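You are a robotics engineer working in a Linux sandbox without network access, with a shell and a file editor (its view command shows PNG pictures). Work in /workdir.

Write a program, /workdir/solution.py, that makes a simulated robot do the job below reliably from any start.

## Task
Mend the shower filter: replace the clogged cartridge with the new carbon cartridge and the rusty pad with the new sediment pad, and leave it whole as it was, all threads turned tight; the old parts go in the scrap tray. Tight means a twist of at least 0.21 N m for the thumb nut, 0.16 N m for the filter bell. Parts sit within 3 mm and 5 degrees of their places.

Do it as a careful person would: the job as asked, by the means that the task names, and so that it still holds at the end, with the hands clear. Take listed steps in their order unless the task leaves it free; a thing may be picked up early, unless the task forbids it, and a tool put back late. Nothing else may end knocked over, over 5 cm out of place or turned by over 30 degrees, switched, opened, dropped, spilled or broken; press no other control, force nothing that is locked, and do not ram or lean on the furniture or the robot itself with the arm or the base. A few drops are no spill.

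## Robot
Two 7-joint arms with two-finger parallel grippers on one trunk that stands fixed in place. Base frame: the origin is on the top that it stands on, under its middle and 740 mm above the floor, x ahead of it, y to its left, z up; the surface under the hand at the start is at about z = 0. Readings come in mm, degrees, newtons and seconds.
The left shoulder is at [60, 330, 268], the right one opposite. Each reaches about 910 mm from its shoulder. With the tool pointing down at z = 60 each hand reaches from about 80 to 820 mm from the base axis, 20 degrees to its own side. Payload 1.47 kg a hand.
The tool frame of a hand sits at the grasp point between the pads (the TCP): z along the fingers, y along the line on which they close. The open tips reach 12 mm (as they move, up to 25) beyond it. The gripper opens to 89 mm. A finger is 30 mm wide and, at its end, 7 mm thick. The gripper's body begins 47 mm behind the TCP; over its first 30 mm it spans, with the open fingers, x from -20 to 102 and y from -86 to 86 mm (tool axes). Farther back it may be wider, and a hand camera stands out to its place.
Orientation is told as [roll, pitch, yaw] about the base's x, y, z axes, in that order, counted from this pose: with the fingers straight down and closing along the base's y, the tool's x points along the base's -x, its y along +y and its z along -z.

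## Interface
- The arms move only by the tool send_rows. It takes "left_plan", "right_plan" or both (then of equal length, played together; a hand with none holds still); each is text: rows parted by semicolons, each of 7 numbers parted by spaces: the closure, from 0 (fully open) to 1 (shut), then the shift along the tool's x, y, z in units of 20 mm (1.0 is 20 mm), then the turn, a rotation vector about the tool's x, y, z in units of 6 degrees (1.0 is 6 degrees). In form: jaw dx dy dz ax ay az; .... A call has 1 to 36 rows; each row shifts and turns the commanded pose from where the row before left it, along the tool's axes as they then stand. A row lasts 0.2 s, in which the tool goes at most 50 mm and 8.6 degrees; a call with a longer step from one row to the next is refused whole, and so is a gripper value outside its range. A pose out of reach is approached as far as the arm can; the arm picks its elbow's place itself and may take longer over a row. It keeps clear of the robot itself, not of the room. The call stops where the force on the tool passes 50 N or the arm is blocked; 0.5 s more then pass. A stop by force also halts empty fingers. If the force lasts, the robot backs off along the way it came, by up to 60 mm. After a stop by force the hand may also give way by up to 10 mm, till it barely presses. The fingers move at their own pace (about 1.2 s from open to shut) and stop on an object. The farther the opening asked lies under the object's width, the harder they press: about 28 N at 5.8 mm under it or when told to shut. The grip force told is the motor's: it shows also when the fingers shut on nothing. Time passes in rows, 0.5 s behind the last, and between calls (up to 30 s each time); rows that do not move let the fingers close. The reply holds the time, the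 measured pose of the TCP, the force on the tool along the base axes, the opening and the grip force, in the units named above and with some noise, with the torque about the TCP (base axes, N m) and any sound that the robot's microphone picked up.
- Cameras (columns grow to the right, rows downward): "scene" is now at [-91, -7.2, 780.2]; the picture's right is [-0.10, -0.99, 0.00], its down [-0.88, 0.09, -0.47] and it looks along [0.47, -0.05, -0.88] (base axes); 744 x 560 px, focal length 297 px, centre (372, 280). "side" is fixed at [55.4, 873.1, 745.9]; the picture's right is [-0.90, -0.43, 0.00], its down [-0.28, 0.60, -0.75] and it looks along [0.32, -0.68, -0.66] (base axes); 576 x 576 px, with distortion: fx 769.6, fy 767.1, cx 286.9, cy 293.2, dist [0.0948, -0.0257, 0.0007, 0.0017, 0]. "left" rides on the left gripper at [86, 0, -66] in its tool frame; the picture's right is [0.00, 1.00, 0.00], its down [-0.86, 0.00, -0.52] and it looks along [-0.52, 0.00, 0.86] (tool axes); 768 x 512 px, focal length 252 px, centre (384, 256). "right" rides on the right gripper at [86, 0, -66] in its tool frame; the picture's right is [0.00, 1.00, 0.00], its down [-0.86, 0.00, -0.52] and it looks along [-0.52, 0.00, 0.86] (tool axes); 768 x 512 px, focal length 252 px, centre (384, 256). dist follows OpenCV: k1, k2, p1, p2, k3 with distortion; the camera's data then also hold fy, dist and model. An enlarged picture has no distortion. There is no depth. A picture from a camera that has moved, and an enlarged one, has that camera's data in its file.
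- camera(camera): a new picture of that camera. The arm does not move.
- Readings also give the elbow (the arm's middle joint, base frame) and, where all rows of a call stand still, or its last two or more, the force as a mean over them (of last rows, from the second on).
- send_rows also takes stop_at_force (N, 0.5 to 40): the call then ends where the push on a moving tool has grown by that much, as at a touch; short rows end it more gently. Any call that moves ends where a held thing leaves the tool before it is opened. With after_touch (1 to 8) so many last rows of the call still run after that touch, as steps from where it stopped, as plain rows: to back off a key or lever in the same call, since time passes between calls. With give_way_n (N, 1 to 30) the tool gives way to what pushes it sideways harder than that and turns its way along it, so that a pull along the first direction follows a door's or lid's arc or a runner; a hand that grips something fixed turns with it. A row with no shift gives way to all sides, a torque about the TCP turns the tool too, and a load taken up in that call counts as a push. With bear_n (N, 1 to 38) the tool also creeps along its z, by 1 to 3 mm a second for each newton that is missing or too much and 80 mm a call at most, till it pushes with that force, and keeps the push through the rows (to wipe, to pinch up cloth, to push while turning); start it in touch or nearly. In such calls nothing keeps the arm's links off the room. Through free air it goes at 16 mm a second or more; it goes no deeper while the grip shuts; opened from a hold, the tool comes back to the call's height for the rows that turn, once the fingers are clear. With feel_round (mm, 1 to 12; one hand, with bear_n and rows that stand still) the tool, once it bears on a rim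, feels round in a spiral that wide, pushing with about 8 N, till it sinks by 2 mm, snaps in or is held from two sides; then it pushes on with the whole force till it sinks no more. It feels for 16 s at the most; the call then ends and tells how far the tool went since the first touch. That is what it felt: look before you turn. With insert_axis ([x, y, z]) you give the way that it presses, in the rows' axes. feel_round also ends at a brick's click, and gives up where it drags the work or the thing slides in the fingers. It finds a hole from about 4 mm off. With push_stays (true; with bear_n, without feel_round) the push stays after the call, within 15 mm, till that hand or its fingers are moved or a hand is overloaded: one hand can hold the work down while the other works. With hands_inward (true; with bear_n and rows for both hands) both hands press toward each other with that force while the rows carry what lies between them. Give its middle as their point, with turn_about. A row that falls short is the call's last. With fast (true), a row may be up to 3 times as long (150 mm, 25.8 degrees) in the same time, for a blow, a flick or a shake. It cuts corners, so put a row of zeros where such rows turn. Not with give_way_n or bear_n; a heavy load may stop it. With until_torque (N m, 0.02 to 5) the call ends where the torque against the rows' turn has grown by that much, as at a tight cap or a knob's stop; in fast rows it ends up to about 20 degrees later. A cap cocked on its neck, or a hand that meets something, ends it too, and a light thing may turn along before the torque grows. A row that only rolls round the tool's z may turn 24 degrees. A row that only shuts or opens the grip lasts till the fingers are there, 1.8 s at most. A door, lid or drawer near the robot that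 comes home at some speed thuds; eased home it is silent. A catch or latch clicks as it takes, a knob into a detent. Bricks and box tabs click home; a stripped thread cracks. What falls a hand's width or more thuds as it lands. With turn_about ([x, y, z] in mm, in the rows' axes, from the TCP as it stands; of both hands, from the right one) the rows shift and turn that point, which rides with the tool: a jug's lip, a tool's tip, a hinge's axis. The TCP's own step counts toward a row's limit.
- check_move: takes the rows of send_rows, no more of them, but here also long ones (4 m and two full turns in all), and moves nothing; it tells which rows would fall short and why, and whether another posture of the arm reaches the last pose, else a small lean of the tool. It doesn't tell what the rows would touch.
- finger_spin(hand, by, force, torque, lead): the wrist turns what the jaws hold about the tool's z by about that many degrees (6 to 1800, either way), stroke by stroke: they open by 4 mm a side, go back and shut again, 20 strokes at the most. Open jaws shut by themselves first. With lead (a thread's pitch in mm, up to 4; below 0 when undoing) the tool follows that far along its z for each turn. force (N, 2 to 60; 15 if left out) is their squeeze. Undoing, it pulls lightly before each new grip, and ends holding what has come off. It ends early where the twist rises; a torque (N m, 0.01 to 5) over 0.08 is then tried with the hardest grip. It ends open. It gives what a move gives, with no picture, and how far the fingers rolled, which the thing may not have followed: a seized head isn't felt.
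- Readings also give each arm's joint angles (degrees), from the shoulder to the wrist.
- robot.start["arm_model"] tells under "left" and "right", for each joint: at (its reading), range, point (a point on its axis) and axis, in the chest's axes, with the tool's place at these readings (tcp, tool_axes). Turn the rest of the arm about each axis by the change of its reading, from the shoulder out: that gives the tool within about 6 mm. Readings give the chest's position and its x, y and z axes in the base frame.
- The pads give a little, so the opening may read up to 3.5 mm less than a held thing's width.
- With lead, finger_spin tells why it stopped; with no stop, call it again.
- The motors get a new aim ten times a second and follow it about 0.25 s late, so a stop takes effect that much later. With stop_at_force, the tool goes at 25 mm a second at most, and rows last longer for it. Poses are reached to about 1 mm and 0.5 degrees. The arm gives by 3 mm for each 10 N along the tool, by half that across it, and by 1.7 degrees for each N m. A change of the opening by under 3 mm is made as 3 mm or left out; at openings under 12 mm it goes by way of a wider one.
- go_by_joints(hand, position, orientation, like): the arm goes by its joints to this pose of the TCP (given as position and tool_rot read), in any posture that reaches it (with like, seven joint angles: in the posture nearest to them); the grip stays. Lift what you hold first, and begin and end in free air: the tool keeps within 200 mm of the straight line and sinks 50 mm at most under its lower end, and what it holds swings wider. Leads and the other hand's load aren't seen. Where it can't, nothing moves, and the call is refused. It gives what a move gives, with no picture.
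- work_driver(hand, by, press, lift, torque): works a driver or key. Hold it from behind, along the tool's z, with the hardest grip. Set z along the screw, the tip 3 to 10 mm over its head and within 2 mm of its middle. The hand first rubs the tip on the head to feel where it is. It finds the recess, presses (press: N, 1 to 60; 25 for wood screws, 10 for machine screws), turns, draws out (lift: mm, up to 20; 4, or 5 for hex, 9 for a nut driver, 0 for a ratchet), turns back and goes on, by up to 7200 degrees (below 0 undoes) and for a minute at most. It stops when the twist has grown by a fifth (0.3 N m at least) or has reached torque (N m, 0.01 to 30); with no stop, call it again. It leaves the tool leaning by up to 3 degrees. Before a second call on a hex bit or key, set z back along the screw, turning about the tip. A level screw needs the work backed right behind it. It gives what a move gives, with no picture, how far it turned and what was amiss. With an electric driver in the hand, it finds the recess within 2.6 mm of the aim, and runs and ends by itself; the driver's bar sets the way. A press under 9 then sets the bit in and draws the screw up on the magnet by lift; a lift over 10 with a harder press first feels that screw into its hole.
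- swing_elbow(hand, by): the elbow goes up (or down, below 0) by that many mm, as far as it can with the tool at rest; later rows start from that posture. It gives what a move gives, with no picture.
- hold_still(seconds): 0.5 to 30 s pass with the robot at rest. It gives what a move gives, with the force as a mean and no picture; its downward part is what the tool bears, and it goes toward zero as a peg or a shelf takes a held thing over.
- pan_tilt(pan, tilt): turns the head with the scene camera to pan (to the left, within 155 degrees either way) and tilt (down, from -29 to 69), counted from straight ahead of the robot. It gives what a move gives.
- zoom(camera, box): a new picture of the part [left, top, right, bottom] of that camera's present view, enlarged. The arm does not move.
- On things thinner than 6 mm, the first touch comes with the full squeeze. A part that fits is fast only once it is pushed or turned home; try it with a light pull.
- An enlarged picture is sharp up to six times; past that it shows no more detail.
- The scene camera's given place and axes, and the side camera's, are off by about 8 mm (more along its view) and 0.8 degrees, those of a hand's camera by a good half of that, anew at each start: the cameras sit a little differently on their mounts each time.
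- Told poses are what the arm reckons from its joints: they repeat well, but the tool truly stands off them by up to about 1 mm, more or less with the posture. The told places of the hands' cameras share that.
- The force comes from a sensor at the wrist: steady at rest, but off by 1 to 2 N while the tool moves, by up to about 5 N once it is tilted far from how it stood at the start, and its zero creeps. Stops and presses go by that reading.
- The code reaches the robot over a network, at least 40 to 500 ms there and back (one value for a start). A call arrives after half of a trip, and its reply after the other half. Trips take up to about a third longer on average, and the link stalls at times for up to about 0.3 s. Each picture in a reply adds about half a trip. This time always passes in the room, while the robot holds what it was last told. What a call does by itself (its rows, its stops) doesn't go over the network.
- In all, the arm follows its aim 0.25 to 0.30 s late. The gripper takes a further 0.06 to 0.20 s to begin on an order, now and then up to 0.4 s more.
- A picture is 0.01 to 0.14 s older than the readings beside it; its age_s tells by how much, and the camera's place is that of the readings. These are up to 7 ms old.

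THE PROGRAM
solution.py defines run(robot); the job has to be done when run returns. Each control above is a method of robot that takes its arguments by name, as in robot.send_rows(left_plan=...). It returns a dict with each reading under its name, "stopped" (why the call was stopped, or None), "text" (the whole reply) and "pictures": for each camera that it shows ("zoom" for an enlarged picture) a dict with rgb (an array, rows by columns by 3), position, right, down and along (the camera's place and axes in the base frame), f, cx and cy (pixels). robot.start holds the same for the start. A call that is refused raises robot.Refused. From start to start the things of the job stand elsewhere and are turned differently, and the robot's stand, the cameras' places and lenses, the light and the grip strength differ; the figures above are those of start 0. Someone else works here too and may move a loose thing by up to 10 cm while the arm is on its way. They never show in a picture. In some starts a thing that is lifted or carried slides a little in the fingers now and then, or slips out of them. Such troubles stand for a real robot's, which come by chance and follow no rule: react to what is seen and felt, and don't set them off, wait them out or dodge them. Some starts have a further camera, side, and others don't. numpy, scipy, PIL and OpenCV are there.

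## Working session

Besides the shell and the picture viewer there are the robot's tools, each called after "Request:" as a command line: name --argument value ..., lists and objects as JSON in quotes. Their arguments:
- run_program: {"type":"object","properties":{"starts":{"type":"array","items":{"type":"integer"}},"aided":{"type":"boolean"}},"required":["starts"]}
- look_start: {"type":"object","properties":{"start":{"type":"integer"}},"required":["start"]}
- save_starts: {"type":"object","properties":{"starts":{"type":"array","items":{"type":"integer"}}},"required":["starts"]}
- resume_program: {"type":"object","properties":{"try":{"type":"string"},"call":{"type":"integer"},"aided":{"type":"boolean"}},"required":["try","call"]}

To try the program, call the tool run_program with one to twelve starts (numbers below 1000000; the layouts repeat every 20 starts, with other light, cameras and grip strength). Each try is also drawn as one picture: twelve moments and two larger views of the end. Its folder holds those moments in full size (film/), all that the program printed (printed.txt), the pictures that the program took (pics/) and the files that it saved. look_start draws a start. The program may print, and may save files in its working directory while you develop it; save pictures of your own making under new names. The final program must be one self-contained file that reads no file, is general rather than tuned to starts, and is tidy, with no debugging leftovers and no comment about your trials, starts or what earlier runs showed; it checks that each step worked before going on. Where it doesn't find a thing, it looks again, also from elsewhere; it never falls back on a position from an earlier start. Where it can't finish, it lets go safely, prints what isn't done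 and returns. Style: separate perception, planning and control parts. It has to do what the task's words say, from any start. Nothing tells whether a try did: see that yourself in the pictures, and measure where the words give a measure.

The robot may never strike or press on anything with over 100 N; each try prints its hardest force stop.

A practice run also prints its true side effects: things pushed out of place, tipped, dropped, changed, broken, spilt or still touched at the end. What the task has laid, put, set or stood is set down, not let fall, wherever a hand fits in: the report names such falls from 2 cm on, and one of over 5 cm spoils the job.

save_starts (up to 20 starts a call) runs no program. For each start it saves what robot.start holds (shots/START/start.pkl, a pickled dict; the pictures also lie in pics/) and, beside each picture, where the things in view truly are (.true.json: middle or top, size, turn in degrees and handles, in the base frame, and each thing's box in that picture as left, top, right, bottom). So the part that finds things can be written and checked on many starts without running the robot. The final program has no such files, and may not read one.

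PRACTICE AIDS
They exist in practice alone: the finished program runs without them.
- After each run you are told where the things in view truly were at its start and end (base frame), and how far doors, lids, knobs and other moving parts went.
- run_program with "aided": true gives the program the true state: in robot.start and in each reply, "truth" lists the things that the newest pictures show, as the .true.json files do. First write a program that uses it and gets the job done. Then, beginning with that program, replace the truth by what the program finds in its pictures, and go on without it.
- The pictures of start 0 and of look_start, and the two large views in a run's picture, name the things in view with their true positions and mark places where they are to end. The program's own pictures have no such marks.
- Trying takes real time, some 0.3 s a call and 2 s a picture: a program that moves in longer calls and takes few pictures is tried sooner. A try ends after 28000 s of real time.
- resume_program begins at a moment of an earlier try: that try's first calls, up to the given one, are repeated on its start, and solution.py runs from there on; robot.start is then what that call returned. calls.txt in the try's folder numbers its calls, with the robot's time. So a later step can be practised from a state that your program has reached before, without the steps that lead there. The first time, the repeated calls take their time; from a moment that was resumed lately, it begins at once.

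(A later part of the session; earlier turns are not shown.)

```bash
cd /workdir && cat src/d_planning.py src/e_control.py
```

```text
# =============================================================================
# Planning
# =============================================================================

ASIDE, IN_TRAY, ON_FILTER = "aside", "in the scrap tray", "on the filter"
STEPS = ((BELL, ASIDE), (NUT, ASIDE), (OLD_PAD, IN_TRAY), (RING, ASIDE), (OLD_CARTRIDGE, IN_TRAY),
         (NEW_CARTRIDGE, ON_FILTER), (RING, ON_FILTER), (NEW_PAD, ON_FILTER), (NUT, ON_FILTER),
         (BELL, ON_FILTER))

SIDE = {"left": 1, "right": -1}
FULL_OPENING = 89.0
MOST_ROLL = 140
PLAY = 17          # how much wider than a part the fingers open
STAND_OFF = 45     # how far back from a grip the hand stops for a last look
CLUTTER_TOP = 80
ROBOT = (((Cylinder(70, 0, 300),), Pose([60, 330, 0])),
         ((Cylinder(70, 0, 300),), Pose([60, -330, 0])),
         ((Box(55, 35, 0, 700),), Pose()))


class Scene:
    """What is known of the things on the table."""

    def __init__(self):
        self.stack = [OLD_CARTRIDGE, RING, OLD_PAD, NUT, BELL]
        self.loose = {NEW_CARTRIDGE: None, NEW_PAD: None}
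        self.head = self.tray = self.board = self.leaflet = None
        self.bare = self.clutter = None

    def seat_of(self, part):
        return upright(*self.head(UP * (part.seat + part.height))[:2], part.seat)

    def pose_of(self, part):
        return self.seat_of(part) if self.head and part in self.stack else self.loose.get(part)

    def on_stem(self, pose):
        return flat_distance(pose.p, self.head.p) < 8 and pose.p[2] > 30

    def in_tray(self, part, pose):
        x, y, _ = self.tray.local(part.middle(pose))
        return abs(x) < TRAY[0].half_x - 15 and abs(y) < TRAY[0].half_y - 15

    def may_rest(self, part, pose):
        """Whether there is something under a part seen at this pose."""
        on_clutter = self.clutter is not None and self.clutter[cell_of(pose.p)] < part.radius
        highest = STEM_TOP + 4 if self.on_stem(pose) else CLUTTER_TOP if on_clutter else 16
        return -8 < part.lowest(pose) < highest

    def remove(self, part):
        self.loose.pop(part, None)
        self.stack = [other for other in self.stack if other is not part]

    def put(self, part, pose):
        self.remove(part)
        if pose and self.on_stem(pose) and abs(pose.p[2] - part.seat) < 1 and pose.tilt < 3:
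            self.stack.append(part)
        else:
            self.loose[part] = pose

    def things(self, but=None, head=True):
        """The shapes and poses of the things that stand up from the table."""
        things = [(part.shape, pose) for part, pose in self.loose.items() if part is not but]
        things += [(TRAY, self.tray), (LEAFLET, self.leaflet)]
        things += [(filter_shape(self.stack), self.head)] if head else []
        return [(shape, pose) for shape, pose in things if pose]

    def clear_level(self):
        """The height from which on anything may be carried over the filter and the parts."""
        tops = [part.seat + part.height for part in self.stack]
        tops += [pose.p[2] + part.height for part, pose in self.loose.items() if pose]
        return 20 + max(tops + [BELL.height])


def shoulder(hand):
    return np.array([60.0, 330.0 * SIDE[hand], 268.0])


def azimuth(tool):
    return bearing(swing(tool.axis, -UP) @ tool.R[:, 0])


def roll_of(hand, tool):
    """How far the hand's camera is turned from facing away from the shoulder."""
    return wrap(azimuth(tool) - bearing(tool.p - shoulder(hand)))


def are_close(one, other, distance, degrees):
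    miss = one.inverse() @ other
    return np.linalg.norm(miss.p) < distance and np.linalg.norm(turn_vector(miss.R)) < degrees


def rolled(tool, degrees):
    return tool @ Pose(R=turn([0, 0, degrees]))


def may_reach(hand, tool):
    wrist = tool([0, 0, -247]) - shoulder(hand)
    stretch = math.hypot(math.hypot(*wrist[:2]) - 76, wrist[2])
    return 88 < stretch < 645 and abs(roll_of(hand, tool)) <= MOST_ROLL


def path(hand, start, end, stride=45.0, twist=8.0):
    """Poses along a straight line, turning the way that keeps the wrist within its range."""
    swept = wrap(bearing(end.p - shoulder(hand)) - bearing(start.p - shoulder(hand)))
    turned = swept + roll_of(hand, end) - roll_of(hand, start)
    count = math.ceil(max(np.linalg.norm(end.p - start.p) / stride,
                          (abs(turned) + 1.3 * angle(start.axis, end.axis)) / twist, 1))
    poses = []
    for share in np.linspace(0, 1, count + 1)[1:]:
        axis = start.axis + share * (end.axis - start.axis)
        tool = tool_down(start.p + share * (end.p - start.p), azimuth(start) + share * turned)
        poses.append(Pose(tool.p, swing(-UP, axis / np.linalg.norm(axis)) @ tool.R))
    return poses


def safe_height(scene, load, tilt):
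    """The height of the TCP at which the fingers and their load pass over everything."""
    return scene.clear_level() + 26 + (load.tips if load else 0) + tilt / 2


def way_over(scene, start, end, load):
    """The two corners of the way up, across at a safe height, and down."""
    height = safe_height(scene, load, max(start.tilt, end.tilt))
    if flat_distance(start.p, end.p) < 10 and abs(wrap(azimuth(end) - azimuth(start))) < 10:
        height = max(start.p[2], end.p[2])
    return [pose.at_height(max(pose.p[2], height)) for pose in (start, end)]


def stand_off(tool):
    """The pose from which the open fingers slide down past what they are to grip."""
    way = UP - (UP @ tool.R[:, 1]) * tool.R[:, 1]
    return tool.moved(STAND_OFF * way / np.linalg.norm(way))


def tip_reach(opening):
    """How far the finger tips stand beyond the TCP; they swing forward as they shut."""
    return math.sqrt(55 ** 2 - (35.5 - (FULL_OPENING - opening) / 2) ** 2) - 30


def hand_points(opening):
    """Points on the fingers, their links, the camera and the wrist, in the tool's axes."""
    tip, inner = tip_reach(opening), opening / 2
    blocks = (((-15, 15), (inner, inner + 8), (tip - 17, tip)),
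              ((-15, 15), (inner, inner + 17), (tip - 45, tip - 17)),
              ((-20, 20), (inner, inner + 42), (-77, tip - 45)),
              ((20, 102), (0, 25), (-100, -47)),
              ((-45, 45), (0, 55), (-200, -77)))
    half = np.vstack([np.mgrid[x[0]:x[1]:4j, y[0]:y[1]:3j, z[0]:z[1]:3j].reshape(3, -1).T
                      for x, y, z in blocks])
    return np.vstack([half, half * [1, -1, 1]])


def gaps(things, points):
    """How far each point is from the nearest of the things."""
    nearest = np.full(len(points), np.inf)
    for shape, pose in things:
        local = pose.local(points)
        nearest = np.min([nearest] + [solid.gap(local) for solid in shape], 0)
    return nearest


def clearances(scene, tools, part, at_head):
    """For each pose, the room of the open and the shut hand: to things, and to clutter."""
    own = np.vstack([hand_points(part.width), hand_points(part.width + PLAY)])
    points = np.array([tool(own) for tool in tools]).reshape(-1, 3)
    room = gaps(scene.things(but=part, head=not at_head), points)
    room[points[:, 2] < 1] = -1
    if scene.board:
        over_board = gaps([(BOARD, scene.board)], points * [1, 1, 0]) < 3
        room[over_board & (points[:, 2] < BOARD_TOP + 1)] = -1
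    clutter = np.maximum(scene.clutter[cell_of(points)], points[:, 2] - CLUTTER_TOP)
    return room.reshape(len(tools), -1).min(1), clutter.reshape(len(tools), -1).min(1)


def ranked(scene, hand, now, options, part, at_head):
    """Of (tool pose, cost) options, the poses with room for the hand, best first."""
    options = [(tool, cost) for tool, cost in options if may_reach(hand, tool)]
    if not options:
        return []
    tools = [tool for tool, _ in options]
    room, clutter = clearances(scene, tools, part, at_head)
    rolls = np.array([roll_of(hand, tool) for tool in tools])
    costs = (np.array([cost for _, cost in options]) + 2 * np.maximum(16 - room, 0)
             + 2 * np.maximum(12 - clutter, 0) + (rolls / 40) ** 2
             + abs(rolls - roll_of(hand, now)) / 30)
    return [tools[k] for k in np.argsort(costs) if room[k] > 2]


def grips(scene, hand, now, part, pose):
    """Tool poses that take the part where it is, best first."""
    at_head = scene.on_stem(pose)
    leans = (0,) if at_head else (0, -10, 10, -20, 20)
    options = [(pose @ upright(0, 0, part.tips + higher, spin) @ Pose(R=TOOL_DOWN)
                @ Pose(R=turn([0, lean, 0])) @ Pose([0, 0, -tip_reach(part.width)]),
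                2.5 * abs(lean) + 4 * higher)
               for spin in range(0, 360, 15) for lean in leans
               for higher in ((0,) if at_head else (0, 2, 4))]
    return ranked(scene, hand, now, options, part, at_head)


def free_spots(scene, part, most=12):
    """(Place, cost) on bare wood, out of the way of the work that is still to come."""
    points = TABLE[65::5, ::5].reshape(-1, 3)
    points = points[scene.bare[cell_of(points)] > part.radius + 8]
    if scene.board:
        points = points[gaps([(BOARD, scene.board)], points) > part.radius + 10]
    shares = [scene.clutter[cell_of(points)] / 60, gaps(ROBOT, points) / 75]
    for shape, pose in scene.things(but=part):
        tall = part is BELL or shape is BELL.shape
        shares.append(gaps([(shape, pose)], points) / (120 if tall else 70))
    fits = gaps(scene.things(but=part), points) > part.radius + 12
    costs = (150 * (1 - np.minimum(np.min(shares, 0), 1))
             + np.linalg.norm(points - scene.head.p, axis=1) / 15
             + np.maximum(points[:, 0] - 400, 0) / 4)
    spots = []
    for k in np.argsort(costs):
        if fits[k] and all(flat_distance(points[k], spot) > 35 for spot, _ in spots):
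            spots.append((points[k], costs[k]))
    return spots[:most]


def tray_slots(scene, part):
    """(Place, cost) on the tray's floor; the ends come first, to leave room for another."""
    others = [other.middle(pose) for other, pose in scene.loose.items()
              if pose and other is not part]
    slots = [(scene.tray([x, y, TRAY_FLOOR]), abs(abs(x) - 35) + abs(y) / 3)
             for x in (-43, -35, -20, 0, 20, 35, 43) for y in (-20, 0, 20)]
    return [slot for slot in slots if all(flat_distance(slot[0], p) > 58 for p in others)]


def placings(scene, hand, now, part, hold, goal):
    """Tool poses that leave the held part upright at the goal, best first."""
    if goal == ON_FILTER:
        places = [(scene.seat_of(part).p, 0)]
    else:
        places = tray_slots(scene, part) if goal == IN_TRAY else free_spots(scene, part)
    options = [(upright(*place, spin) @ hold.inverse(), cost)
               for place, cost in places for spin in range(0, 360, 20)]
    return ranked(scene, hand, now, options, part, goal == ON_FILTER)


def placing_at(place, now, hold):
    """The tool pose, turned as little as may be from now, that stands the held part here."""
    held = now @ hold
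    return Pose(place, swing(held.axis, UP) @ held.R) @ hold.inverse()


def is_concentric(hold):
    """Whether a roll of the tool turns the held part about its own axis."""
    return hold.tilt < 3.5 and math.hypot(*hold.p[:2]) < 3


def rolls_with_room(scene, hand, tool, part, way):
    """The tool rolled on in steps of 10 degrees, for as long as the hand has room."""
    count = int((MOST_ROLL + way * roll_of(hand, tool)) / 10)
    tools = [rolled(tool, way * 10 * k) for k in range(count + 1)]
    room, _ = clearances(scene, tools, part, at_head=True)
    return tools[:int(np.argmin(np.r_[room[1:] > 8, False])) + 1]


def calibration_poses(hand, head):
    """Tool poses round the filter, at several heights and on and off its axis."""
    poses = []
    for roll, height, aside in ((110, 310, 0), (110, 225, 0), (55, 245, 60), (0, 225, 0),
                                (-25, 300, -60), (-55, 225, 0), (-110, 235, 40)):
        tool = tool_down(head.p + UP * height, bearing(head.p - shoulder(hand)) + roll)
        poses.append(tool @ Pose([0, aside, 0]))
    return poses if hand == "right" else poses[::-1]


def viewpoints(hand):
    """Tool poses that look over the table: the first takes in all of it."""
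    others = [np.array(point) for point in ((300, 150, 380), (280, -130, 380), (330, 330, 400))]
    return [tool_down([220, 0, 400], 180)] + [
        tool_down(point, bearing(point - shoulder(hand)) + roll)
        for point, roll in zip(others, (-60 * SIDE[hand], 0, 60 * SIDE[hand]))]


# =============================================================================
# Control
# =============================================================================


class Mishap(Exception):
    """A step did not work; it can be tried again."""


class OutOfReach(Mishap):
    """The arm at work cannot get there."""


class Arm:
    """One arm with its gripper and camera."""

    MOST_ROWS = 36
    PARKED = ([250, 600, 440], 30, [40, -55, -42, 101, -39, 120, 20])
    READY = ([300, 100, 400], -44, [44, -20, 0, 108, 0, 91, 0])

    def __init__(self, robot, hand):
        self.robot, self.hand = robot, hand
        self.closure = 0.0
        self.load = self.hold = None    # the part in the fingers, and its pose in the tool's axes
        self.mount = self.wood = None
        self.camera = self.picture = None
        self.read(robot.start)

    # ---- readings

    def call(self, control, **arguments):
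        try:
            return getattr(self.robot, control)(**arguments)
        except self.robot.Refused as refusal:
            raise Mishap(f"the robot refused: {refusal}") from refusal

    def read(self, reply):
        def reading(name):
            return reply[f"{self.hand}_{name}"]

        rotation = Rotation.from_euler("xyz", reading("tool_rot"), degrees=True)
        self.pose = Pose(reading("position"), rotation.as_matrix() @ TOOL_DOWN)
        self.opening = reading("grip_width")
        self.torque = reading("ft_torque")[2]

    @property
    def load_pose(self):
        return self.pose @ self.hold

    def holds(self, part):
        return -4.5 < self.opening - part.width < 4

    def look(self):
        """The camera's whole picture."""
        self.send([Pose()])
        self.picture = self.call("camera", camera=self.hand)["pictures"][self.hand]
        self.camera = self.pose.inverse() @ picture_pose(self.picture)
        view = View(self.picture, self.mount or Pose(), self.wood)
        self.wood = view.wood
        return view

    def zoom(self, points, margin):
        """An enlarged picture of the points and so many mm round them."""
        size = np.array(self.picture["rgb"].shape[1::-1])
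        local = (self.pose @ self.camera @ (self.mount or Pose())).local(np.atleast_2d(points))
        scales = self.picture["f"] / np.maximum(local[:, 2:], 20)
        pixels = [self.picture["cx"], self.picture["cy"]] + local[:, :2] * scales
        low, high = (pixels - margin * scales).min(0), (pixels + margin * scales).max(0)
        box = size * np.clip(max((high - low) / size), 1 / 6, 1)
        corner = np.clip((low + high - box) / 2, 0, size - box)
        reply = self.call("zoom", camera=self.hand, box=[int(v) for v in (*corner, *(corner + box))])
        return View(reply["pictures"]["zoom"], self.mount or Pose(), self.wood)

    # ---- rows

    def plan(self, steps):
        rows = ([self.closure, *(step.p / 20), *(turn_vector(step.R) / 6)] for step in steps)
        return {f"{self.hand}_plan": ";".join(" ".join(f"{v:.4f}" for v in row) for row in rows)}

    def steps(self, poses):
        return [before.inverse() @ after for before, after in zip([self.pose] + poses, poses)]

    def send(self, steps, **options):
        """Play steps in the tool's axes; True if the robot stopped them."""
        for first in range(0, len(steps), self.MOST_ROWS):
            reply = self.call("send_rows", **self.plan(steps[first:first + self.MOST_ROWS]),
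                              **options)
            self.read(reply)
            if self.load and not self.holds(self.load):
                raise Mishap(f"the {self.load.name} left the fingers")
            if reply["stopped"]:
                return True
            if any("out of reach" in key for key in reply):
                raise OutOfReach("the arm fell short")
        return False

    def reaches(self, poses):
        """How many of the poses the arm would reach, one after the other."""
        reply = self.call("check_move", **self.plan(self.steps(poses)))
        short = re.search(r"\d+", reply.get(f"{self.hand} hand would fall short", ""))
        return int(short.group()) - 1 if short else len(poses)

    def can_follow(self, corners):
        poses = [pose for start, end in zip([self.pose] + corners, corners)
                 for pose in path(self.hand, start, end, stride=400, twist=60)]
        return self.reaches(poses) == len(poses)

    # ---- moves

    def move(self, end):
        """A move through free air."""
        if are_close(self.pose, end, 2, 1):
            return
        if self.send(self.steps(path(self.hand, self.pose, end))):
            raise Mishap("the hand was stopped on its way")

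    def feel_to(self, end, stride=5.0, force=4.0):
        """A slow move that ends at a touch; True if it did."""
        return self.send(self.steps(path(self.hand, self.pose, end, stride)), stop_at_force=force)

    def settle(self, end):
        """Take out what a move has left of its error, and come to rest."""
        for _ in range(3):
            if are_close(self.pose, end, 0.6, 0.35):
                break
            self.send(self.steps(path(self.hand, self.pose, end)) + [Pose()])

    def roll(self, degrees, pitch=0.0, step=23.0, **options):
        """Roll about the tool's z, following a thread; True if the robot stopped it."""
        count = math.ceil(abs(degrees) / step)
        by = degrees / count
        return self.send([Pose(UP * pitch * by / 360, turn(UP * by))] * count, **options)

    def roll_to(self, end):
        degrees = roll_of(self.hand, self.pose) - roll_of(self.hand, end)
        if abs(degrees) > 5 and self.roll(degrees):
            raise Mishap("the hand was stopped as it turned")
        self.settle(end)

    def go_by_joints(self, posture):
        (x, y, z), facing, joints = posture
        side = SIDE[self.hand]
        self.read(self.call("go_by_joints", hand=self.hand, position=[x, side * y, z],
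                            orientation=[0, 0, wrap(side * facing - 180)], like=joints))

    def rise(self, height):
        """Straight up, as far as the arm gets."""
        with contextlib.suppress(OutOfReach):
            self.move(self.pose.at_height(max(height, self.pose.p[2])))

    # ---- fingers

    def open(self, width):
        self.load = self.hold = None
        closure = max(1 - width / FULL_OPENING, 0)
        if closure != self.closure:
            self.closure = closure
            self.send([Pose()])

    def grip(self, part, pose):
        """Shut the fingers on the part that stands at this pose."""
        self.closure = 1.0
        self.send([Pose()])
        if not self.holds(part):
            raise Mishap(f"the fingers missed the {part.name}")
        self.load, self.hold = part, self.pose.inverse() @ pose

    # ---- threads

    def pulls_free(self):
        """Whether the held part comes along with a light pull."""
        return not self.send([Pose(-UP)] * 5, stop_at_force=4)

    def press_and_roll(self, degrees):
        """Roll slowly while bearing down, so that the loose head keeps its place."""
        self.roll(degrees, step=2, bear_n=8, give_way_n=2)

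    def tighten(self, least, zero):
        """Creep on till the twist has passed the least by a safe margin; True if it did."""
        twists = []
        for _ in range(14):
            self.press_and_roll(3)
            twists.append(self.torque - zero)
            if len(twists) >= 3 and np.median(twists[-3:]) > least + 0.04:
                self.press_and_roll(3)
                return True
        return False
```

```bash
cd /workdir && cat src/f_job.py
```

```text
# =============================================================================
# The job
# =============================================================================


class Job:
    """One arm works while the other is parked; they swap where reach calls for it."""

    TRIES = 7

    def __init__(self, robot):
        self.arm, self.idle = Arm(robot, "left"), Arm(robot, "right")
        self.scene = Scene()
        self.tightened = set()
        self.to_do = list(STEPS)

    def run(self):
        try:
            self.persist(self.begin)
            while self.to_do:
                self.persist(lambda: self.bring(*self.to_do[0]))
                self.to_do.pop(0)
            self.survey()
            self.to_do = [step for step in dict(STEPS).items() if not self.is_done(*step)]
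        except Mishap as mishap:
            print(f"Giving up: {mishap}.")
        finally:
            self.let_go()
        for part, goal in self.to_do:
            print(f"Not done: the {part.name} is to go {goal}.")
        if not self.to_do:
            print("The filter is mended and the old parts are in the scrap tray.")

    def persist(self, step):
        """Do a step; after a mishap get clear, look round and do it again."""
        mishap = None
        for _ in range(self.TRIES):
            try:
                if mishap:
                    self.recover(mishap)
                return step()
            except Mishap as another:
                mishap = another
                print(f"Trouble: {mishap}.")
        raise mishap

    def is_done(self, part, goal):
        if goal == ON_FILTER:
            return part in self.scene.stack and (not part.pitch or part in self.tightened)
        pose = self.scene.loose.get(part)
        if pose is None or self.scene.on_stem(pose):
            return False
        return goal == ASIDE or self.scene.in_tray(part, pose)

    def bring(self, part, goal):
        if self.is_done(part, goal):
            return
        if not self.arm.load:
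            self.fetch(part, goal)
        if goal == ON_FILTER:
            self.fit(part)
        else:
            self.set_down(part, goal)
        if not self.is_done(part, goal):
            raise Mishap(f"the {part.name} did not end {goal}")

    # ---- arms

    def begin(self):
        for arm in (self.arm, self.idle):
            arm.rise(420)
        try:
            self.idle.go_by_joints(Arm.PARKED)
        except Mishap:
            self.arm.go_by_joints(Arm.PARKED)
            self.idle.go_by_joints(Arm.PARKED)
        self.arm.go_by_joints(Arm.READY)
        self.survey()

    def swap_arms(self):
        if self.arm.load:
            self.set_down(self.arm.load, ASIDE)
        self.arm.rise(400)
        self.arm.go_by_joints(Arm.READY)
        self.arm.go_by_joints(Arm.PARKED)
        self.arm, self.idle = self.idle, self.arm
        self.arm.go_by_joints(Arm.READY)

    def get_clear(self):
        """Let go of what is lost or sits on a thread, and lift the hand."""
        arm, scene, part = self.arm, self.scene, self.arm.load
        if part and not arm.holds(part):
            scene.put(part, None)
            arm.open(FULL_OPENING / 2)
        elif part and part.pitch and scene.on_stem(arm.load_pose):
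            if arm.load_pose.p[2] < part.seat + part.thread + 1.5:
                scene.put(part, arm.load_pose)
                arm.open(part.width + PLAY)
        height = safe_height(scene, arm.load, arm.pose.tilt)
        if arm.pose.p[2] < height - 2:
            arm.feel_to(arm.pose.at_height(height), stride=10, force=12)

    def recover(self, mishap):
        self.get_clear()
        if isinstance(mishap, OutOfReach):
            self.swap_arms()
        if self.scene.head:
            self.survey()

    def let_go(self):
        """Leave the hand empty and clear of everything."""
        arm = self.arm
        with contextlib.suppress(Mishap):
            self.get_clear()
            if arm.load:
                self.set_down(arm.load, ASIDE)
        with contextlib.suppress(Mishap):
            if arm.load:
                arm.feel_to(arm.pose.at_height(0))
                arm.open(arm.opening + PLAY)
        with contextlib.suppress(Mishap):
            arm.rise(350)

    def choose(self, tools, what):
        """The first of the tool poses that the arm gets to."""
        for tool in tools[:40]:
            corners = way_over(self.scene, self.arm.pose, stand_off(tool), self.arm.load)
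            if self.arm.can_follow(corners + [stand_off(tool), tool]):
                return tool
        raise OutOfReach(f"the {self.arm.hand} arm cannot reach {what}")

    def travel(self, end):
        arm = self.arm
        for corner in way_over(self.scene, arm.pose, end, arm.load):
            arm.move(corner)
        if arm.pose.p[2] > end.p[2] + 3 and arm.feel_to(end, stride=20, force=5):
            raise Mishap("something is in the hand's way")
        arm.settle(end)

    def visit(self, poses):
        """Go to each of these poses that the arm gets to."""
        for pose in poses:
            if self.arm.can_follow(way_over(self.scene, self.arm.pose, pose, self.arm.load)):
                self.travel(pose)
                yield pose

    # ---- looking

    def survey(self):
        """Find all things anew, from further viewpoints while one is missing."""
        arm, scene = self.arm, self.scene
        if not arm.load:
            arm.open(FULL_OPENING)
        if arm.mount is None:
            self.calibrate()
        searches = [self.search_head, self.search_tray]
        searches += [functools.partial(self.search_part, part) for part in scene.loose]
        views = []
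        for _ in self.visit(viewpoints(arm.hand)):
            views.append(arm.look())
            searches = [search for search in searches if not search(views[-1])]
            if not searches:
                break
        spares = [scene.loose.get(part) for part in (NEW_CARTRIDGE, NEW_PAD)]
        if scene.bare is None and not (views and scene.tray and all(spares)):
            raise Mishap("the tray or a new part is not in sight")
        if views and not arm.load:
            near = scene.board.p if scene.board else (spares[0].p + spares[1].p) / 2 \
                if all(spares) else None
            scene.board = find_board(views[0], near) if near is not None else None
            scene.leaflet = find_leaflet(views[0]) or scene.leaflet
            scene.bare, scene.clutter = map_table(views[0], scene.things())

    def calibrate(self):
        """Measure how the camera sits on the hand, by looking at the filter from all round."""
        arm, scene = self.arm, self.scene
        if not any(self.search_head(arm.look()) for _ in self.visit(viewpoints(arm.hand))):
            raise Mishap("the filter is not in sight")
        ends = scene.head([[0, 0, 0], [0, 0, scene.clear_level() - 20]])
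        views = [arm.zoom(ends, 75) for _ in self.visit(calibration_poses(arm.hand, scene.head))]
        if len(views) < 4:
            raise OutOfReach(f"the {arm.hand} arm cannot get round the filter")
        arm.mount = calibrate(views, filter_shape(scene.stack), scene.head)
        if arm.mount is None:
            raise Mishap("the pictures of the filter do not agree")

    def search_head(self, view):
        scene = self.scene
        guesses = [(scene.head, 21)] if scene.head else []
        if BELL in scene.stack:
            guesses += [(pose.at_height(0), 21) for pose in sightings(view, BELL, BELL.seat)]
        guesses += [(scene.head, 111)] if scene.head else []
        for guess, span in guesses:
            head = find_head(self.arm.zoom(guess.p, span + 85), guess.p, span)
            if head:
                scene.head = head
                return True
        return False

    def search_tray(self, view):
        tray = find_tray(view)
        self.scene.tray = tray or self.scene.tray
        return bool(tray)

    def search_part(self, part, view):
        scene = self.scene
        guesses = [scene.loose.get(part)] + sightings(view, part, BOARD_TOP / 2)
        guesses += [scene.seat_of(part).at_height(z) for z in (part.seat + part.thread, 115)]
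        for guess in filter(None, guesses):
            pose = view.shows(guess.p) and self.measure(part, guess)
            if pose:
                scene.put(part, pose)
                return True
        return False

    def measure(self, part, guess):
        """A part's pose near the guess, from an enlarged picture, or None."""
        view = self.arm.zoom(guess([[0, 0, 0], [0, 0, part.height]]), part.radius + 22)
        level = upright(*part.middle(guess)[:2], guess.p[2], guess.yaw)
        pose = measure_part(view, part, [guess] + tipped(part, level, 14, 8), 16)
        return pose if pose and self.scene.may_rest(part, pose) else None

    def look_at(self, part, guess):
        pose = self.measure(part, guess)
        self.scene.put(part, pose or guess.raised(0))
        if pose is None:
            raise Mishap(f"the {part.name} is not where it was expected")
        return pose

    def look_at_load(self):
        """Measure how the part sits in the fingers; True if it is much as it was thought."""
        arm, part, guess = self.arm, self.arm.load, self.arm.load_pose
        view = arm.zoom(guess([[0, 0, 0], [0, 0, part.height]]), part.radius + 12)
        pose = measure_part(view, part, swung(part, guess, arm.pose.R[:, 1]), 12, guess.axis)
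        if pose is None:
            raise Mishap(f"the {part.name} cannot be made out in the fingers")
        arm.hold = arm.pose.inverse() @ pose
        return flat_distance(pose.p, guess.p) < 4 and angle(pose.axis, guess.axis) < 4

    # ---- taking and leaving

    def fetch(self, part, goal):
        """Take the part from wherever it is and lift it clear."""
        arm, scene = self.arm, self.scene
        pose = scene.pose_of(part)
        if pose is None:
            raise Mishap(f"the {part.name} is not in sight")
        tool = self.choose(grips(scene, arm.hand, arm.pose, part, pose), f"the {part.name}")
        self.choose(placings(scene, arm.hand, tool, part, tool.inverse() @ pose, goal), "its place")
        arm.open(part.width + PLAY)
        for _ in range(3):
            self.travel(stand_off(tool))
            pose = self.look_at(part, pose)
            tool = self.choose(grips(scene, arm.hand, arm.pose, part, pose), f"the {part.name}")
            if are_close(arm.pose, stand_off(tool), 12, 20):
                break
        else:
            raise Mishap(f"the {part.name} cannot be made out")
        arm.settle(stand_off(tool))
        if arm.feel_to(tool):
            raise Mishap(f"the fingers met something at the {part.name}")
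        arm.settle(tool)
        if part.pitch and scene.on_stem(pose):
            self.unscrew(part, tool, pose)
        else:
            arm.grip(part, pose)
        scene.remove(part)
        height = safe_height(scene, part, tool.tilt)
        if scene.on_stem(pose) and arm.feel_to(arm.pose.at_height(height), force=8):
            raise Mishap(f"the {part.name} sticks")
        arm.rise(height)

    def carry(self, part, goal):
        """Bring the load over its goal, and give the tool pose that leaves it there."""
        arm, scene = self.arm, self.scene
        for _ in range(3):
            tool = self.choose(placings(scene, arm.hand, arm.pose, part, arm.hold, goal),
                               f"a place {goal}")
            place = (tool @ arm.hold).p
            over = tool.at_height(safe_height(scene, part, tool.tilt))
            if goal == ON_FILTER:
                over = over.moved(-(part.radius + 15) * heading(azimuth(over)))
            self.travel(over)
            if self.look_at_load():
                return placing_at(place, arm.pose, arm.hold)
        raise Mishap(f"the {part.name} keeps sliding in the fingers")

    def lower(self, tool, depth):
        """Let the load down till it touches; how far over the tool pose that was."""
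        arm = self.arm
        if not arm.feel_to(tool.raised(6)):
            arm.feel_to(tool.raised(-depth), stride=1.5, force=3)
        return arm.pose.p[2] - tool.p[2]

    def release(self, part):
        """Open, draw back and see where the part has come to stand."""
        arm, pose = self.arm, self.arm.load_pose
        self.scene.put(part, pose)
        arm.open(part.width + PLAY)
        arm.move(stand_off(arm.pose))
        arm.send([Pose()])
        self.look_at(part, pose)

    def set_down(self, part, goal):
        arm, scene = self.arm, self.scene
        tool = self.carry(part, goal)
        if goal == IN_TRAY:
            tray = measure_tray(arm.zoom(scene.tray.p, 120), scene.tray)
            if tray is None or not are_close(tray, scene.tray, 5, 3):
                raise Mishap("the tray is not where it was")
        arm.move(tool.at_height(arm.pose.p[2]))
        if self.lower(tool, depth=6) > 6:
            raise Mishap(f"something is under the {part.name}")
        self.release(part)

    def fit(self, part):
        """Slide the load onto the stem, and screw it on if it has a thread."""
        arm, scene = self.arm, self.scene
        self.carry(part, ON_FILTER)
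        if part.pitch and not is_concentric(arm.hold):
            self.set_down(part, ASIDE)
            raise Mishap(f"the {part.name} sat askew in the fingers")
        view = arm.zoom(scene.head([[0, 0, 0], [0, 0, STEM_TOP]]), 60)
        head = measure_head(view, scene.stack, scene.head)
        if head is None:
            raise Mishap("the filter is not where it was")
        scene.head = head
        seat = scene.seat_of(part)
        tool = placing_at(head(UP * STEM_TOP) * [1, 1, 0] + UP * (part.seat + part.thread),
                          arm.pose, arm.hold)
        arm.move(tool.at_height(arm.pose.p[2]))
        if part.pitch:
            start, span = self.stroke(part, tool, +1)
            arm.roll_to(start.at_height(arm.pose.p[2]))
            tool = placing_at(seat.p + UP * part.thread, arm.pose, arm.hold)
        entry = tool.raised(STEM_TOP + 8 - part.seat - part.thread)
        arm.move(entry)
        arm.settle(entry)
        if self.lower(tool, depth=4) > 3:
            raise Mishap(f"the {part.name} caught on its way down")
        if part.pitch:
            self.screw_on(part, span)
        self.release(part)

    # ---- threads

    def stroke(self, part, tool, way):
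        """Where the longest roll through this pose begins, and how many degrees it has."""
        arm, limits = self.arm, {}
        for side in (-1, 1):
            tools = rolls_with_room(self.scene, arm.hand, tool, part, side)
            reached = arm.reaches(tools)
            limits[side] = 10 * max(reached - 1 - (reached < len(tools)), 0)
        if sum(limits.values()) < 110:
            raise OutOfReach(f"the {arm.hand} arm cannot turn the {part.name}")
        return rolled(tool, -way * limits[-way]), sum(limits.values())

    def unscrew(self, part, tool, pose):
        """Undo the part stroke by stroke, and end holding it."""
        arm = self.arm
        self.tightened.discard(part)
        start, span = self.stroke(part, tool, -1)
        lead = part.pitch * span / 360
        for number in range(math.ceil(part.thread / lead) + 4):
            risen = min(number * lead, part.seat + part.thread - pose.p[2])
            arm.roll_to(start.raised(risen))
            arm.grip(part, pose.raised(risen))
            eased = 0 if number else 40
            if eased:
                arm.press_and_roll(-eased)
            arm.roll(eased - span, part.pitch)
            if arm.pulls_free():
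                return
            arm.open(part.width + PLAY)
        raise Mishap(f"the {part.name} does not come off")

    def screw_on(self, part, span):
        """Catch the thread, run the part down and tighten it; end holding it."""
        arm, seat = self.arm, self.scene.seat_of(part)
        start = tool_down(seat.p + UP * (part.tips + tip_reach(part.width)), azimuth(arm.pose))
        arm.roll(span, step=16, bear_n=4, until_torque=0.1,
                 turn_about=[*map(float, arm.hold.p[:2]), 0.0])
        if arm.pulls_free():
            raise Mishap(f"the {part.name} did not catch its thread")
        height, run = part.thread, span - 45
        for _ in range(math.ceil(360 * part.thread / part.pitch / run) + 3):
            turned = roll_of(arm.hand, start) - roll_of(arm.hand, arm.pose)
            height = max(height - part.pitch * turned / 360, 0)
            arm.open(part.width + PLAY)
            arm.roll_to(start.raised(height))
            zero = arm.torque
            arm.grip(part, seat.raised(height))
            if arm.roll(run, part.pitch, step=8, until_torque=0.1) and arm.tighten(part.tight, zero):
                self.tightened.add(part)
                return
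        raise Mishap(f"the {part.name} does not get tight")


def run(robot):
    Job(robot).run()
```

```bash
cd /workdir && cat dev/tail.py dev/P.py dev/data.py dev/dims.py dev/t_tray.py build.py
```

```text
# ============================ dev tail ============================
import json, pickle, builtins, time, traceback, base64
_LOG = open('log.txt', 'w', buffering=1); _META = []; _TRUTH = {}; _CTX = {'tag': ''}
def log(*a): _LOG.write(' '.join(str(x) for x in a) + '\n')
def print(*a): log('PRINT', *a); builtins.print(*a)
def _r(x, n=1): return str(np.round(np.asarray(x, float), n).tolist()).replace(' ', '')
def _who():
    return '/'.join(f.name for f in traceback.extract_stack() if f.name not in ('<module>', '<lambda>', '<genexpr>', '<listcomp>', 'run', 'persist', 'bring', 'call', 'send', 'f', '_who', 'main', 'wrapped', '_step') and f.filename == __file__)[-44:]
class Spy:
    def __init__(s, robot):
        s.r = robot; s.start = robot.start; s.Refused = robot.Refused; s.n = 0; s.last = robot.start; s.upd(robot.start)
    def upd(s, r):
        if 'left_position' in r: s.last = r
        if 'truth' in r:
            for t in r['truth']: _TRUTH[t['name']] = dict(t, n=s.n)
    def __getattr__(s, name):
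        def f(**k):
            s.n += 1; _CTX['n'] = s.n
            h = k.get('hand') or k.get('camera') or ('left' if 'left_plan' in k else 'right')
            try: r = getattr(s.r, name)(**k)
            except s.r.Refused as e: log(s.n, 'REFUSED', name, e, k); s.n -= 1; raise
            s.upd(r)
            if name in ('camera', 'zoom'):
                a = _CTX['job'].arm; m = a.mount or Pose()
                _META.append(dict(n=s.n, tag=_who(), hand=h, p=s.last[h + '_position'], r=s.last[h + '_tool_rot'], w=s.last[h + '_grip_width'], load=a.load and a.load.name,
                                  mount=[*m.p, *turn_vector(m.R)], wood=None if a.wood is None else a.wood.tolist(), stack=[p.name for p in _CTX['job'].scene.stack], truth={k: v for k, v in _TRUTH.items() if v['n'] == s.n}))
                json.dump(_META, open('meta.json', 'w')); log(s.n, name, _who())
            elif name == 'check_move':
                t = r.get(h + ' hand would fall short', '')
                if t: log(s.n, 'check', _who(), t[:110])
            else:
                st = r['stopped'] or ''; ex = [a for a in r if 'out of reach' in a or 'sound' in a or 'heard' in a]
                log(f"{s.n} {_who()} t={r['t']} {h[0]} p={_r(r[h+'_position'])} r={_r(r[h+'_tool_rot'])} F={_r(r[h+'_contact_force'])} Tz={r[h+'_ft_torque'][2]} j7={r[h+'_joint angles'][6]:.0f} w={r[h+'_grip_width']}", ('STOP ' + st[:130]) if st else '', [(a, str(r[a])[:80]) for a in ex] or '')
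            return r
        return f
def _err(name, p):
    t = _TRUTH.get(name)
    return f"err {_r(p - t['centre'])} Ttilt {t['tilt']} Tyaw {t['yaw']}" + ('' if t['n'] == _CTX['n'] else ' (old)') if t else ''
def _note(**k):
    if _META: _META[-1].setdefault('calls', []).append(k); json.dump(_META, open('meta.json', 'w'))
def _pl(p): return None if p is None else [*p.p, *turn_vector(p.R)]
_bf = best_fit
def best_fit(*a, **k):
    f = _bf(*a, **k); _CTX['fit'] = f; return f
_mp = measure_part
def measure_part(view, part, guesses, span, axis=UP):
    t0 = time.time(); p = _mp(view, part, guesses, span, axis); f = _CTX['fit']; q = p or f.pose
    inner, outer, height = part.face
    tones = np.median(view.tones_at(q(np.array([heading(a) for a in range(0, 360, 10)]) * (inner + 2 * outer) / 3 + UP * height)[None])[0], 0)
    log(f"   PART {part.name} {'ok' if p else 'NONE'} sup {f.support:.2f} foot {_r(q.p)} freez {f.pose.p[2]:.1f} freetilt {angle(f.pose.axis, axis):.1f} tilt {q.tilt:.1f} col {_r(tones, 2)} {_err(part.name, part.middle(q))} {time.time()-t0:.1f}s")
    _note(fn='part', part=part.name, guess=_pl(guesses[0]), span=span, axis=list(axis), out=_pl(p))
    T = _TRUTH.get(part.name)
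    if p is None and CHEAT and T and T['n'] == _CTX['n'] and np.linalg.norm(part.middle(guesses[0]) - T['centre']) < 14 and T['tilt'] < 3:
        log('   CHEAT'); return Pose(np.array(T['centre']) - UP * part.height / 2 + (UP * (part.seat - T['foot_top_z'][0]) if abs(part.seat - T['foot_top_z'][0]) < 1.5 else 0), swing(guesses[0].axis, UP) @ guesses[0].R)
    return p
_mh = measure_head
def measure_head(view, stack, guess):
    p = _mh(view, stack, guess); f = _CTX['fit']
    log(f"   HEAD {'ok' if p else 'NONE'} sup {f.support:.2f} p {_r(f.pose.p)} top {_r(f.pose(UP*128))} yaw {f.pose.yaw:.1f} tilt {f.pose.tilt:.2f} {_err('filter head', f.pose(UP*64))}")
    _note(fn='head', guess=_pl(guess), out=_pl(p))
    if p is None and CHEAT: log('   CHEAT'); T = _TRUTH['filter head']; return upright(*T['centre'][:2], 0, T['yaw'])
    return p
_fh = find_head
def find_head(view, near, span):
    t0 = time.time(); p = _fh(view, near, span); f = _CTX['fit']
    log(f"   FINDHEAD {'ok' if p else 'NONE'} sup {f.support:.2f} p {_r(f.pose.p)} yaw {f.pose.yaw:.1f} {_err('filter head', f.pose(UP*64))} {time.time()-t0:.1f}s"); _note(fn='find_head', near=list(near), span=span); return p
_mt = measure_tray
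def measure_tray(view, guess, span=14):
    p = _mt(view, guess, span); f = _CTX['fit']
    log(f"   TRAY {'ok' if p else 'NONE'} sup {f.support:.2f} p {_r(f.pose.p)} yaw {f.pose.yaw:.1f} {_err('scrap tray', f.pose(UP*15))}"); _note(fn='tray', guess=_pl(guess)); return p
_fb = find_board
def find_board(view, near):
    p = _fb(view, near); f = _CTX['fit']
    log(f"   BOARD {'ok' if p else 'NONE'} sup {f.support:.2f} p {_r(f.pose.p)} yaw {f.pose.yaw:.1f} {_err('spares board', f.pose(UP*4))}"); return p
_cal = calibrate
def calibrate(views, shape, guess):
    m = _cal(views, shape, guess); log('   MOUNT', len(views), m and (_r(m.p), _r(turn_vector(m.R), 2))); return m
_bring = Job.bring
def _step(self, part, goal):
    log(f'==== {part.name} -> {goal} (call {_CTX["n"]})'); _dump(self); return _bring(self, part, goal)
Job.bring = _step
_PARTS = {p.name: p for p in (OLD_CARTRIDGE, NEW_CARTRIDGE, RING, OLD_PAD, NEW_PAD, NUT, BELL)}
def _dump(j):
    sc = j.scene
    def arm(a): return dict(hand=a.hand, closure=a.closure, load=a.load and a.load.name, hold=_pl(a.hold), mount=_pl(a.mount), wood=None if a.wood is None else a.wood.tolist(), camera=_pl(a.camera), picture=a.picture and {k: a.picture[k] for k in ('f', 'cx', 'cy')})
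    json.dump(dict(arm=arm(j.arm), idle=arm(j.idle), stack=[p.name for p in sc.stack], loose={p.name: _pl(q) for p, q in sc.loose.items()}, head=_pl(sc.head), tray=_pl(sc.tray), board=_pl(sc.board), leaflet=_pl(sc.leaflet),
                   tightened=[p.name for p in j.tightened], left=len(j.to_do), maps=base64.b64encode(cv2.imencode('.png', np.hstack([sc.bare, sc.clutter]).clip(0, 255).astype(np.uint8))[1]).decode()), open(f'state_{_CTX["n"]}.json', 'w'))
def _load(j, d):
    P = lambda v: None if v is None else Pose(v[:3], turn(v[3:])); sc = j.scene
    if j.arm.hand != d['arm']['hand']: j.arm, j.idle = j.idle, j.arm
    for a, e in ((j.arm, d['arm']), (j.idle, d['idle'])):
        a.closure = e['closure']; a.load = _PARTS.get(e['load']); a.hold = P(e['hold']); a.mount = P(e['mount']); a.wood = None if e['wood'] is None else np.array(e['wood']); a.camera = P(e['camera'])
        a.picture = e['picture'] and dict(e['picture'], rgb=np.zeros((512, 768, 3)))
    sc.stack = [_PARTS[n] for n in d['stack']]; sc.loose = {_PARTS[n]: P(v) for n, v in d['loose'].items()}
    for k in ('head', 'tray', 'board', 'leaflet'): setattr(sc, k, P(d[k]))
    j.tightened = {_PARTS[n] for n in d['tightened']}; j.to_do = j.to_do[-d['left']:]
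    sc.bare, sc.clutter = np.hsplit(cv2.imdecode(np.frombuffer(base64.b64decode(d['maps']), np.uint8), 0).astype(float), 2)
    j.begin = lambda: None
def run(robot):
    _CTX['n'] = 0; spy = Spy(robot); job = _CTX['job'] = Job(spy)
    if STATE: _load(job, STATE)
    try: main(job, spy)
    except Exception: log(traceback.format_exc()); raise
    log('END t', spy.last['t'], 'calls', spy.n)
def main(job, spy): job.run()
import sys,warnings,time; sys.path.insert(0,'/workdir/dev')
from data import *
for f in ('a_geometry','b_things','c_perception','d_planning','e_control','f_job'): exec(compile(open(f'/workdir/src/{f}.py').read(),f,'exec'))
PARTS={p.name:p for p in (OLD_CARTRIDGE,NEW_CARTRIDGE,RING,OLD_PAD,NEW_PAD,NUT,BELL)}
def draw(view,items,im=None,col=(255,0,0)):
    im=view.rgb.astype(np.uint8).copy() if im is None else im
    for shape,pose in items:
        if pose is None: continue
        for u in view.outline(shape,pose)[1]: cv2.circle(im,tuple(int(v) for v in np.round(u*16)),16,col,-1,cv2.LINE_AA,4)
    return im
def sheet(ims,cols,path='/workdir/v/a.png',scale=1):
    ims=[cv2.resize(i,None,fx=scale,fy=scale,interpolation=cv2.INTER_AREA) for i in ims]; h=max(i.shape[0] for i in ims); w=max(i.shape[1] for i in ims)
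    o=np.zeros((h*((len(ims)+cols-1)//cols),w*cols,3),np.uint8)
    for k,i in enumerate(ims): o[k//cols*h:k//cols*h+i.shape[0],k%cols*w:k%cols*w+i.shape[1]]=i
    Image.fromarray(o).save(path)
def centre(part,pose): return pose(UP*part.height/2)
r1=lambda x:np.round(x,1).tolist()
def PL(v): return None if v is None else Pose(v[:3],turn(v[3:]))
def V(e): return View(pic(e['file']),PL(e['mount']),None if e['wood'] is None else np.array(e['wood']))
def calls(pattern,fn):
    for d in sorted(glob.glob(pattern)):
        if not os.path.exists(d+'/meta.json'): continue
        for e in run_pics(d):
            for c in e.get('calls',[]):
                if c['fn']==fn: yield d,e,c
import json,glob,os,numpy as np
from PIL import Image
def pic(f):
    d=json.load(open(f[:-4]+'.json')); d['rgb']=np.array(Image.open(f).convert('RGB')); d['file']=f; return d
def run_pics(folder):
    m=json.load(open(folder+'/meta.json')); fs=[f for f in sorted(glob.glob(folder+'/pics/*.png')) if not os.path.basename(f).startswith('000')]
    for e,f in zip(m,fs): e['file']=f
    return [e for e in m if 'file' in e]
def proj(p,X):
    d=np.array(X,float)-p['position']
    return np.stack([p['cx']+p['f']*(d@p['right'])/(d@p['along']),p['cy']+p['f']*(d@p['down'])/(d@p['along'])],-1)
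# joint fit of circle radii/heights over many views
def fit_dims(items,shape,fixed=(),its=5,stiff=None):
    shape=list(shape); poses=[p for _,p in items]
    for it in range(its):
        fits=[refine(v,shape,p,FREE_PART if stiff is None else stiff,(1.5,1,.8,.6)) for (v,_),p in zip(items,poses)]; poses=[f.pose for f in fits]
        E=[Edges(v,shape,p,0.9) for (v,_),p in zip(items,poses)]
        keys=[(i,k) for i,s in enumerate(shape) if isinstance(s,Cylinder) and s.seen for k in('radius','top','foot') if (k=='radius' or k in s.seen) and (i,k) not in fixed]
        base=[e.points.copy() for e in E]
        def res(x):
            out=[]
            for j,(e,b,p) in enumerate(zip(E,base,poses)):
                q=b.copy(); r=np.hypot(b[:,0],b[:,1])
                for (i,k),dx in zip(keys,x):
                    s=shape[i]; m=(abs(r-s.radius)<1e-6)&(b[:,2]>s.foot-1e-6)&(b[:,2]<s.top+1e-6)
                    if k=='radius': q[m,:2]*=1+dx/s.radius
                    else: q[m&(abs(b[:,2]-getattr(s,k))<1e-6),2]+=dx
                e.points=q; c=x[len(keys)+5*j:len(keys)+5*j+5]; out.append(e.misses(p.nudged(np.r_[c,0]))*e.weights)
                out.append(c*np.sqrt((FREE_PART if stiff is None else stiff)[:5])*.3)
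            return np.concatenate(out+[.3*x[:len(keys)]])
        x=least_squares(res,np.zeros(len(keys)+5*len(E)),loss='cauchy',f_scale=.25,max_nfev=12).x
        for (i,k),dx in zip(keys,x): shape[i]=replace(shape[i],**{k:round(float(getattr(shape[i],k)+dx),2)})
        print(it,'sup',np.round([f.support for f in fits],2).tolist())
    for s in shape: print(s)
    return shape,poses
exec(open('/workdir/dev/P.py').read())
ims=[]
L=list(calls('runs/013_start10[027]','tray'))
for d,e,c in [L[i] for i in (0,1,3,5)]+L[-2:]:
    v=V(e); T=e['truth']['scrap tray']; ims.append(draw(v,[(TRAY,upright(*T['centre'][:2],0,T['yaw']))],col=(0,255,0)))
ims[0]=cv2.resize(ims[0][40:240,100:400],(768,512))
sheet(ims,2)
import sys,glob,json
a=sys.argv[1:]; s=''.join(open(f).read() for f in sorted(glob.glob('/workdir/src/*.py')))
if 'final' not in a:
    st=[x for x in a if x.endswith('.json')]
    s+=open('/workdir/dev/tail.py').read()+f"CHEAT={'cheat' in a}\nSTATE={json.load(open(st[0])) if st else None}\n"+''.join(open(x).read() for x in a if x.endswith('.py'))
compile(s,'solution.py','exec'); open('/workdir/solution.py','w').write(s); print(len(s.splitlines()),'lines')
```

```bash
cd /workdir && for s in 104 107; do echo == $s; grep -E "^====|PRINT|REFUSED|END|CHEAT" runs/013_start$s/log.txt | cut -c1-200; done; ls runs/013_start104 | head -40; ls runs/013_start104/pics | wc -l
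```

```text
== 104
==== filter bell -> aside (call 55)
==== thumb nut -> aside (call 125)
PRINT Trouble: the left arm cannot reach the thumb nut.
==== thumb nut -> aside (call 204)
==== rusty pad -> in the scrap tray (call 296)
==== mineral ring -> aside (call 324)
==== clogged cartridge -> in the scrap tray (call 349)
==== new carbon cartridge -> on the filter (call 398)
==== mineral ring -> on the filter (call 428)
==== new sediment pad -> on the filter (call 461)
==== thumb nut -> on the filter (call 497)
==== filter bell -> on the filter (call 603)
PRINT Trouble: the filter bell sat askew in the fingers.
==== filter bell -> on the filter (call 674)
PRINT The filter is mended and the old parts are in the scrap tray.
END t 1121.2 calls 757
== 107
==== filter bell -> aside (call 47)
PRINT Trouble: the filter bell sticks.
==== filter bell -> aside (call 81)
==== thumb nut -> aside (call 130)
==== rusty pad -> in the scrap tray (call 223)
==== mineral ring -> aside (call 258)
==== clogged cartridge -> in the scrap tray (call 280)
PRINT Trouble: the tray is not where it was.
   CHEAT
==== clogged cartridge -> in the scrap tray (call 339)
PRINT Trouble: the tray is not where it was.
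   CHEAT
==== clogged cartridge -> in the scrap tray (call 369)
PRINT Trouble: the tray is not where it was.
   CHEAT
==== clogged cartridge -> in the scrap tray (call 401)
PRINT Trouble: the tray is not where it was.
   CHEAT
==== clogged cartridge -> in the scrap tray (call 431)
PRINT Trouble: the tray is not where it was.
   CHEAT
==== clogged cartridge -> in the scrap tray (call 460)
PRINT Trouble: the tray is not where it was.
   CHEAT
==== clogged cartridge -> in the scrap tray (call 490)
PRINT Trouble: the tray is not where it was.
PRINT Giving up: the tray is not where it was.
PRINT Not done: the clogged cartridge is to go in the scrap tray.
PRINT Not done: the new carbon cartridge is to go on the filter.
PRINT Not done: the mineral ring is to go on the filter.
PRINT Not done: the new sediment pad is to go on the filter.
PRINT Not done: the thumb nut is to go on the filter.
PRINT Not done: the filter bell is to go on the filter.
END t 759.2 calls 516
calls.txt
film
film.png
log.txt
meta.json
pics
printed.txt
solution.py
state_125.json
state_204.json
state_296.json
state_324.json
state_349.json
state_398.json
state_428.json
state_461.json
state_497.json
state_55.json
state_603.json
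state_674.json
164
```

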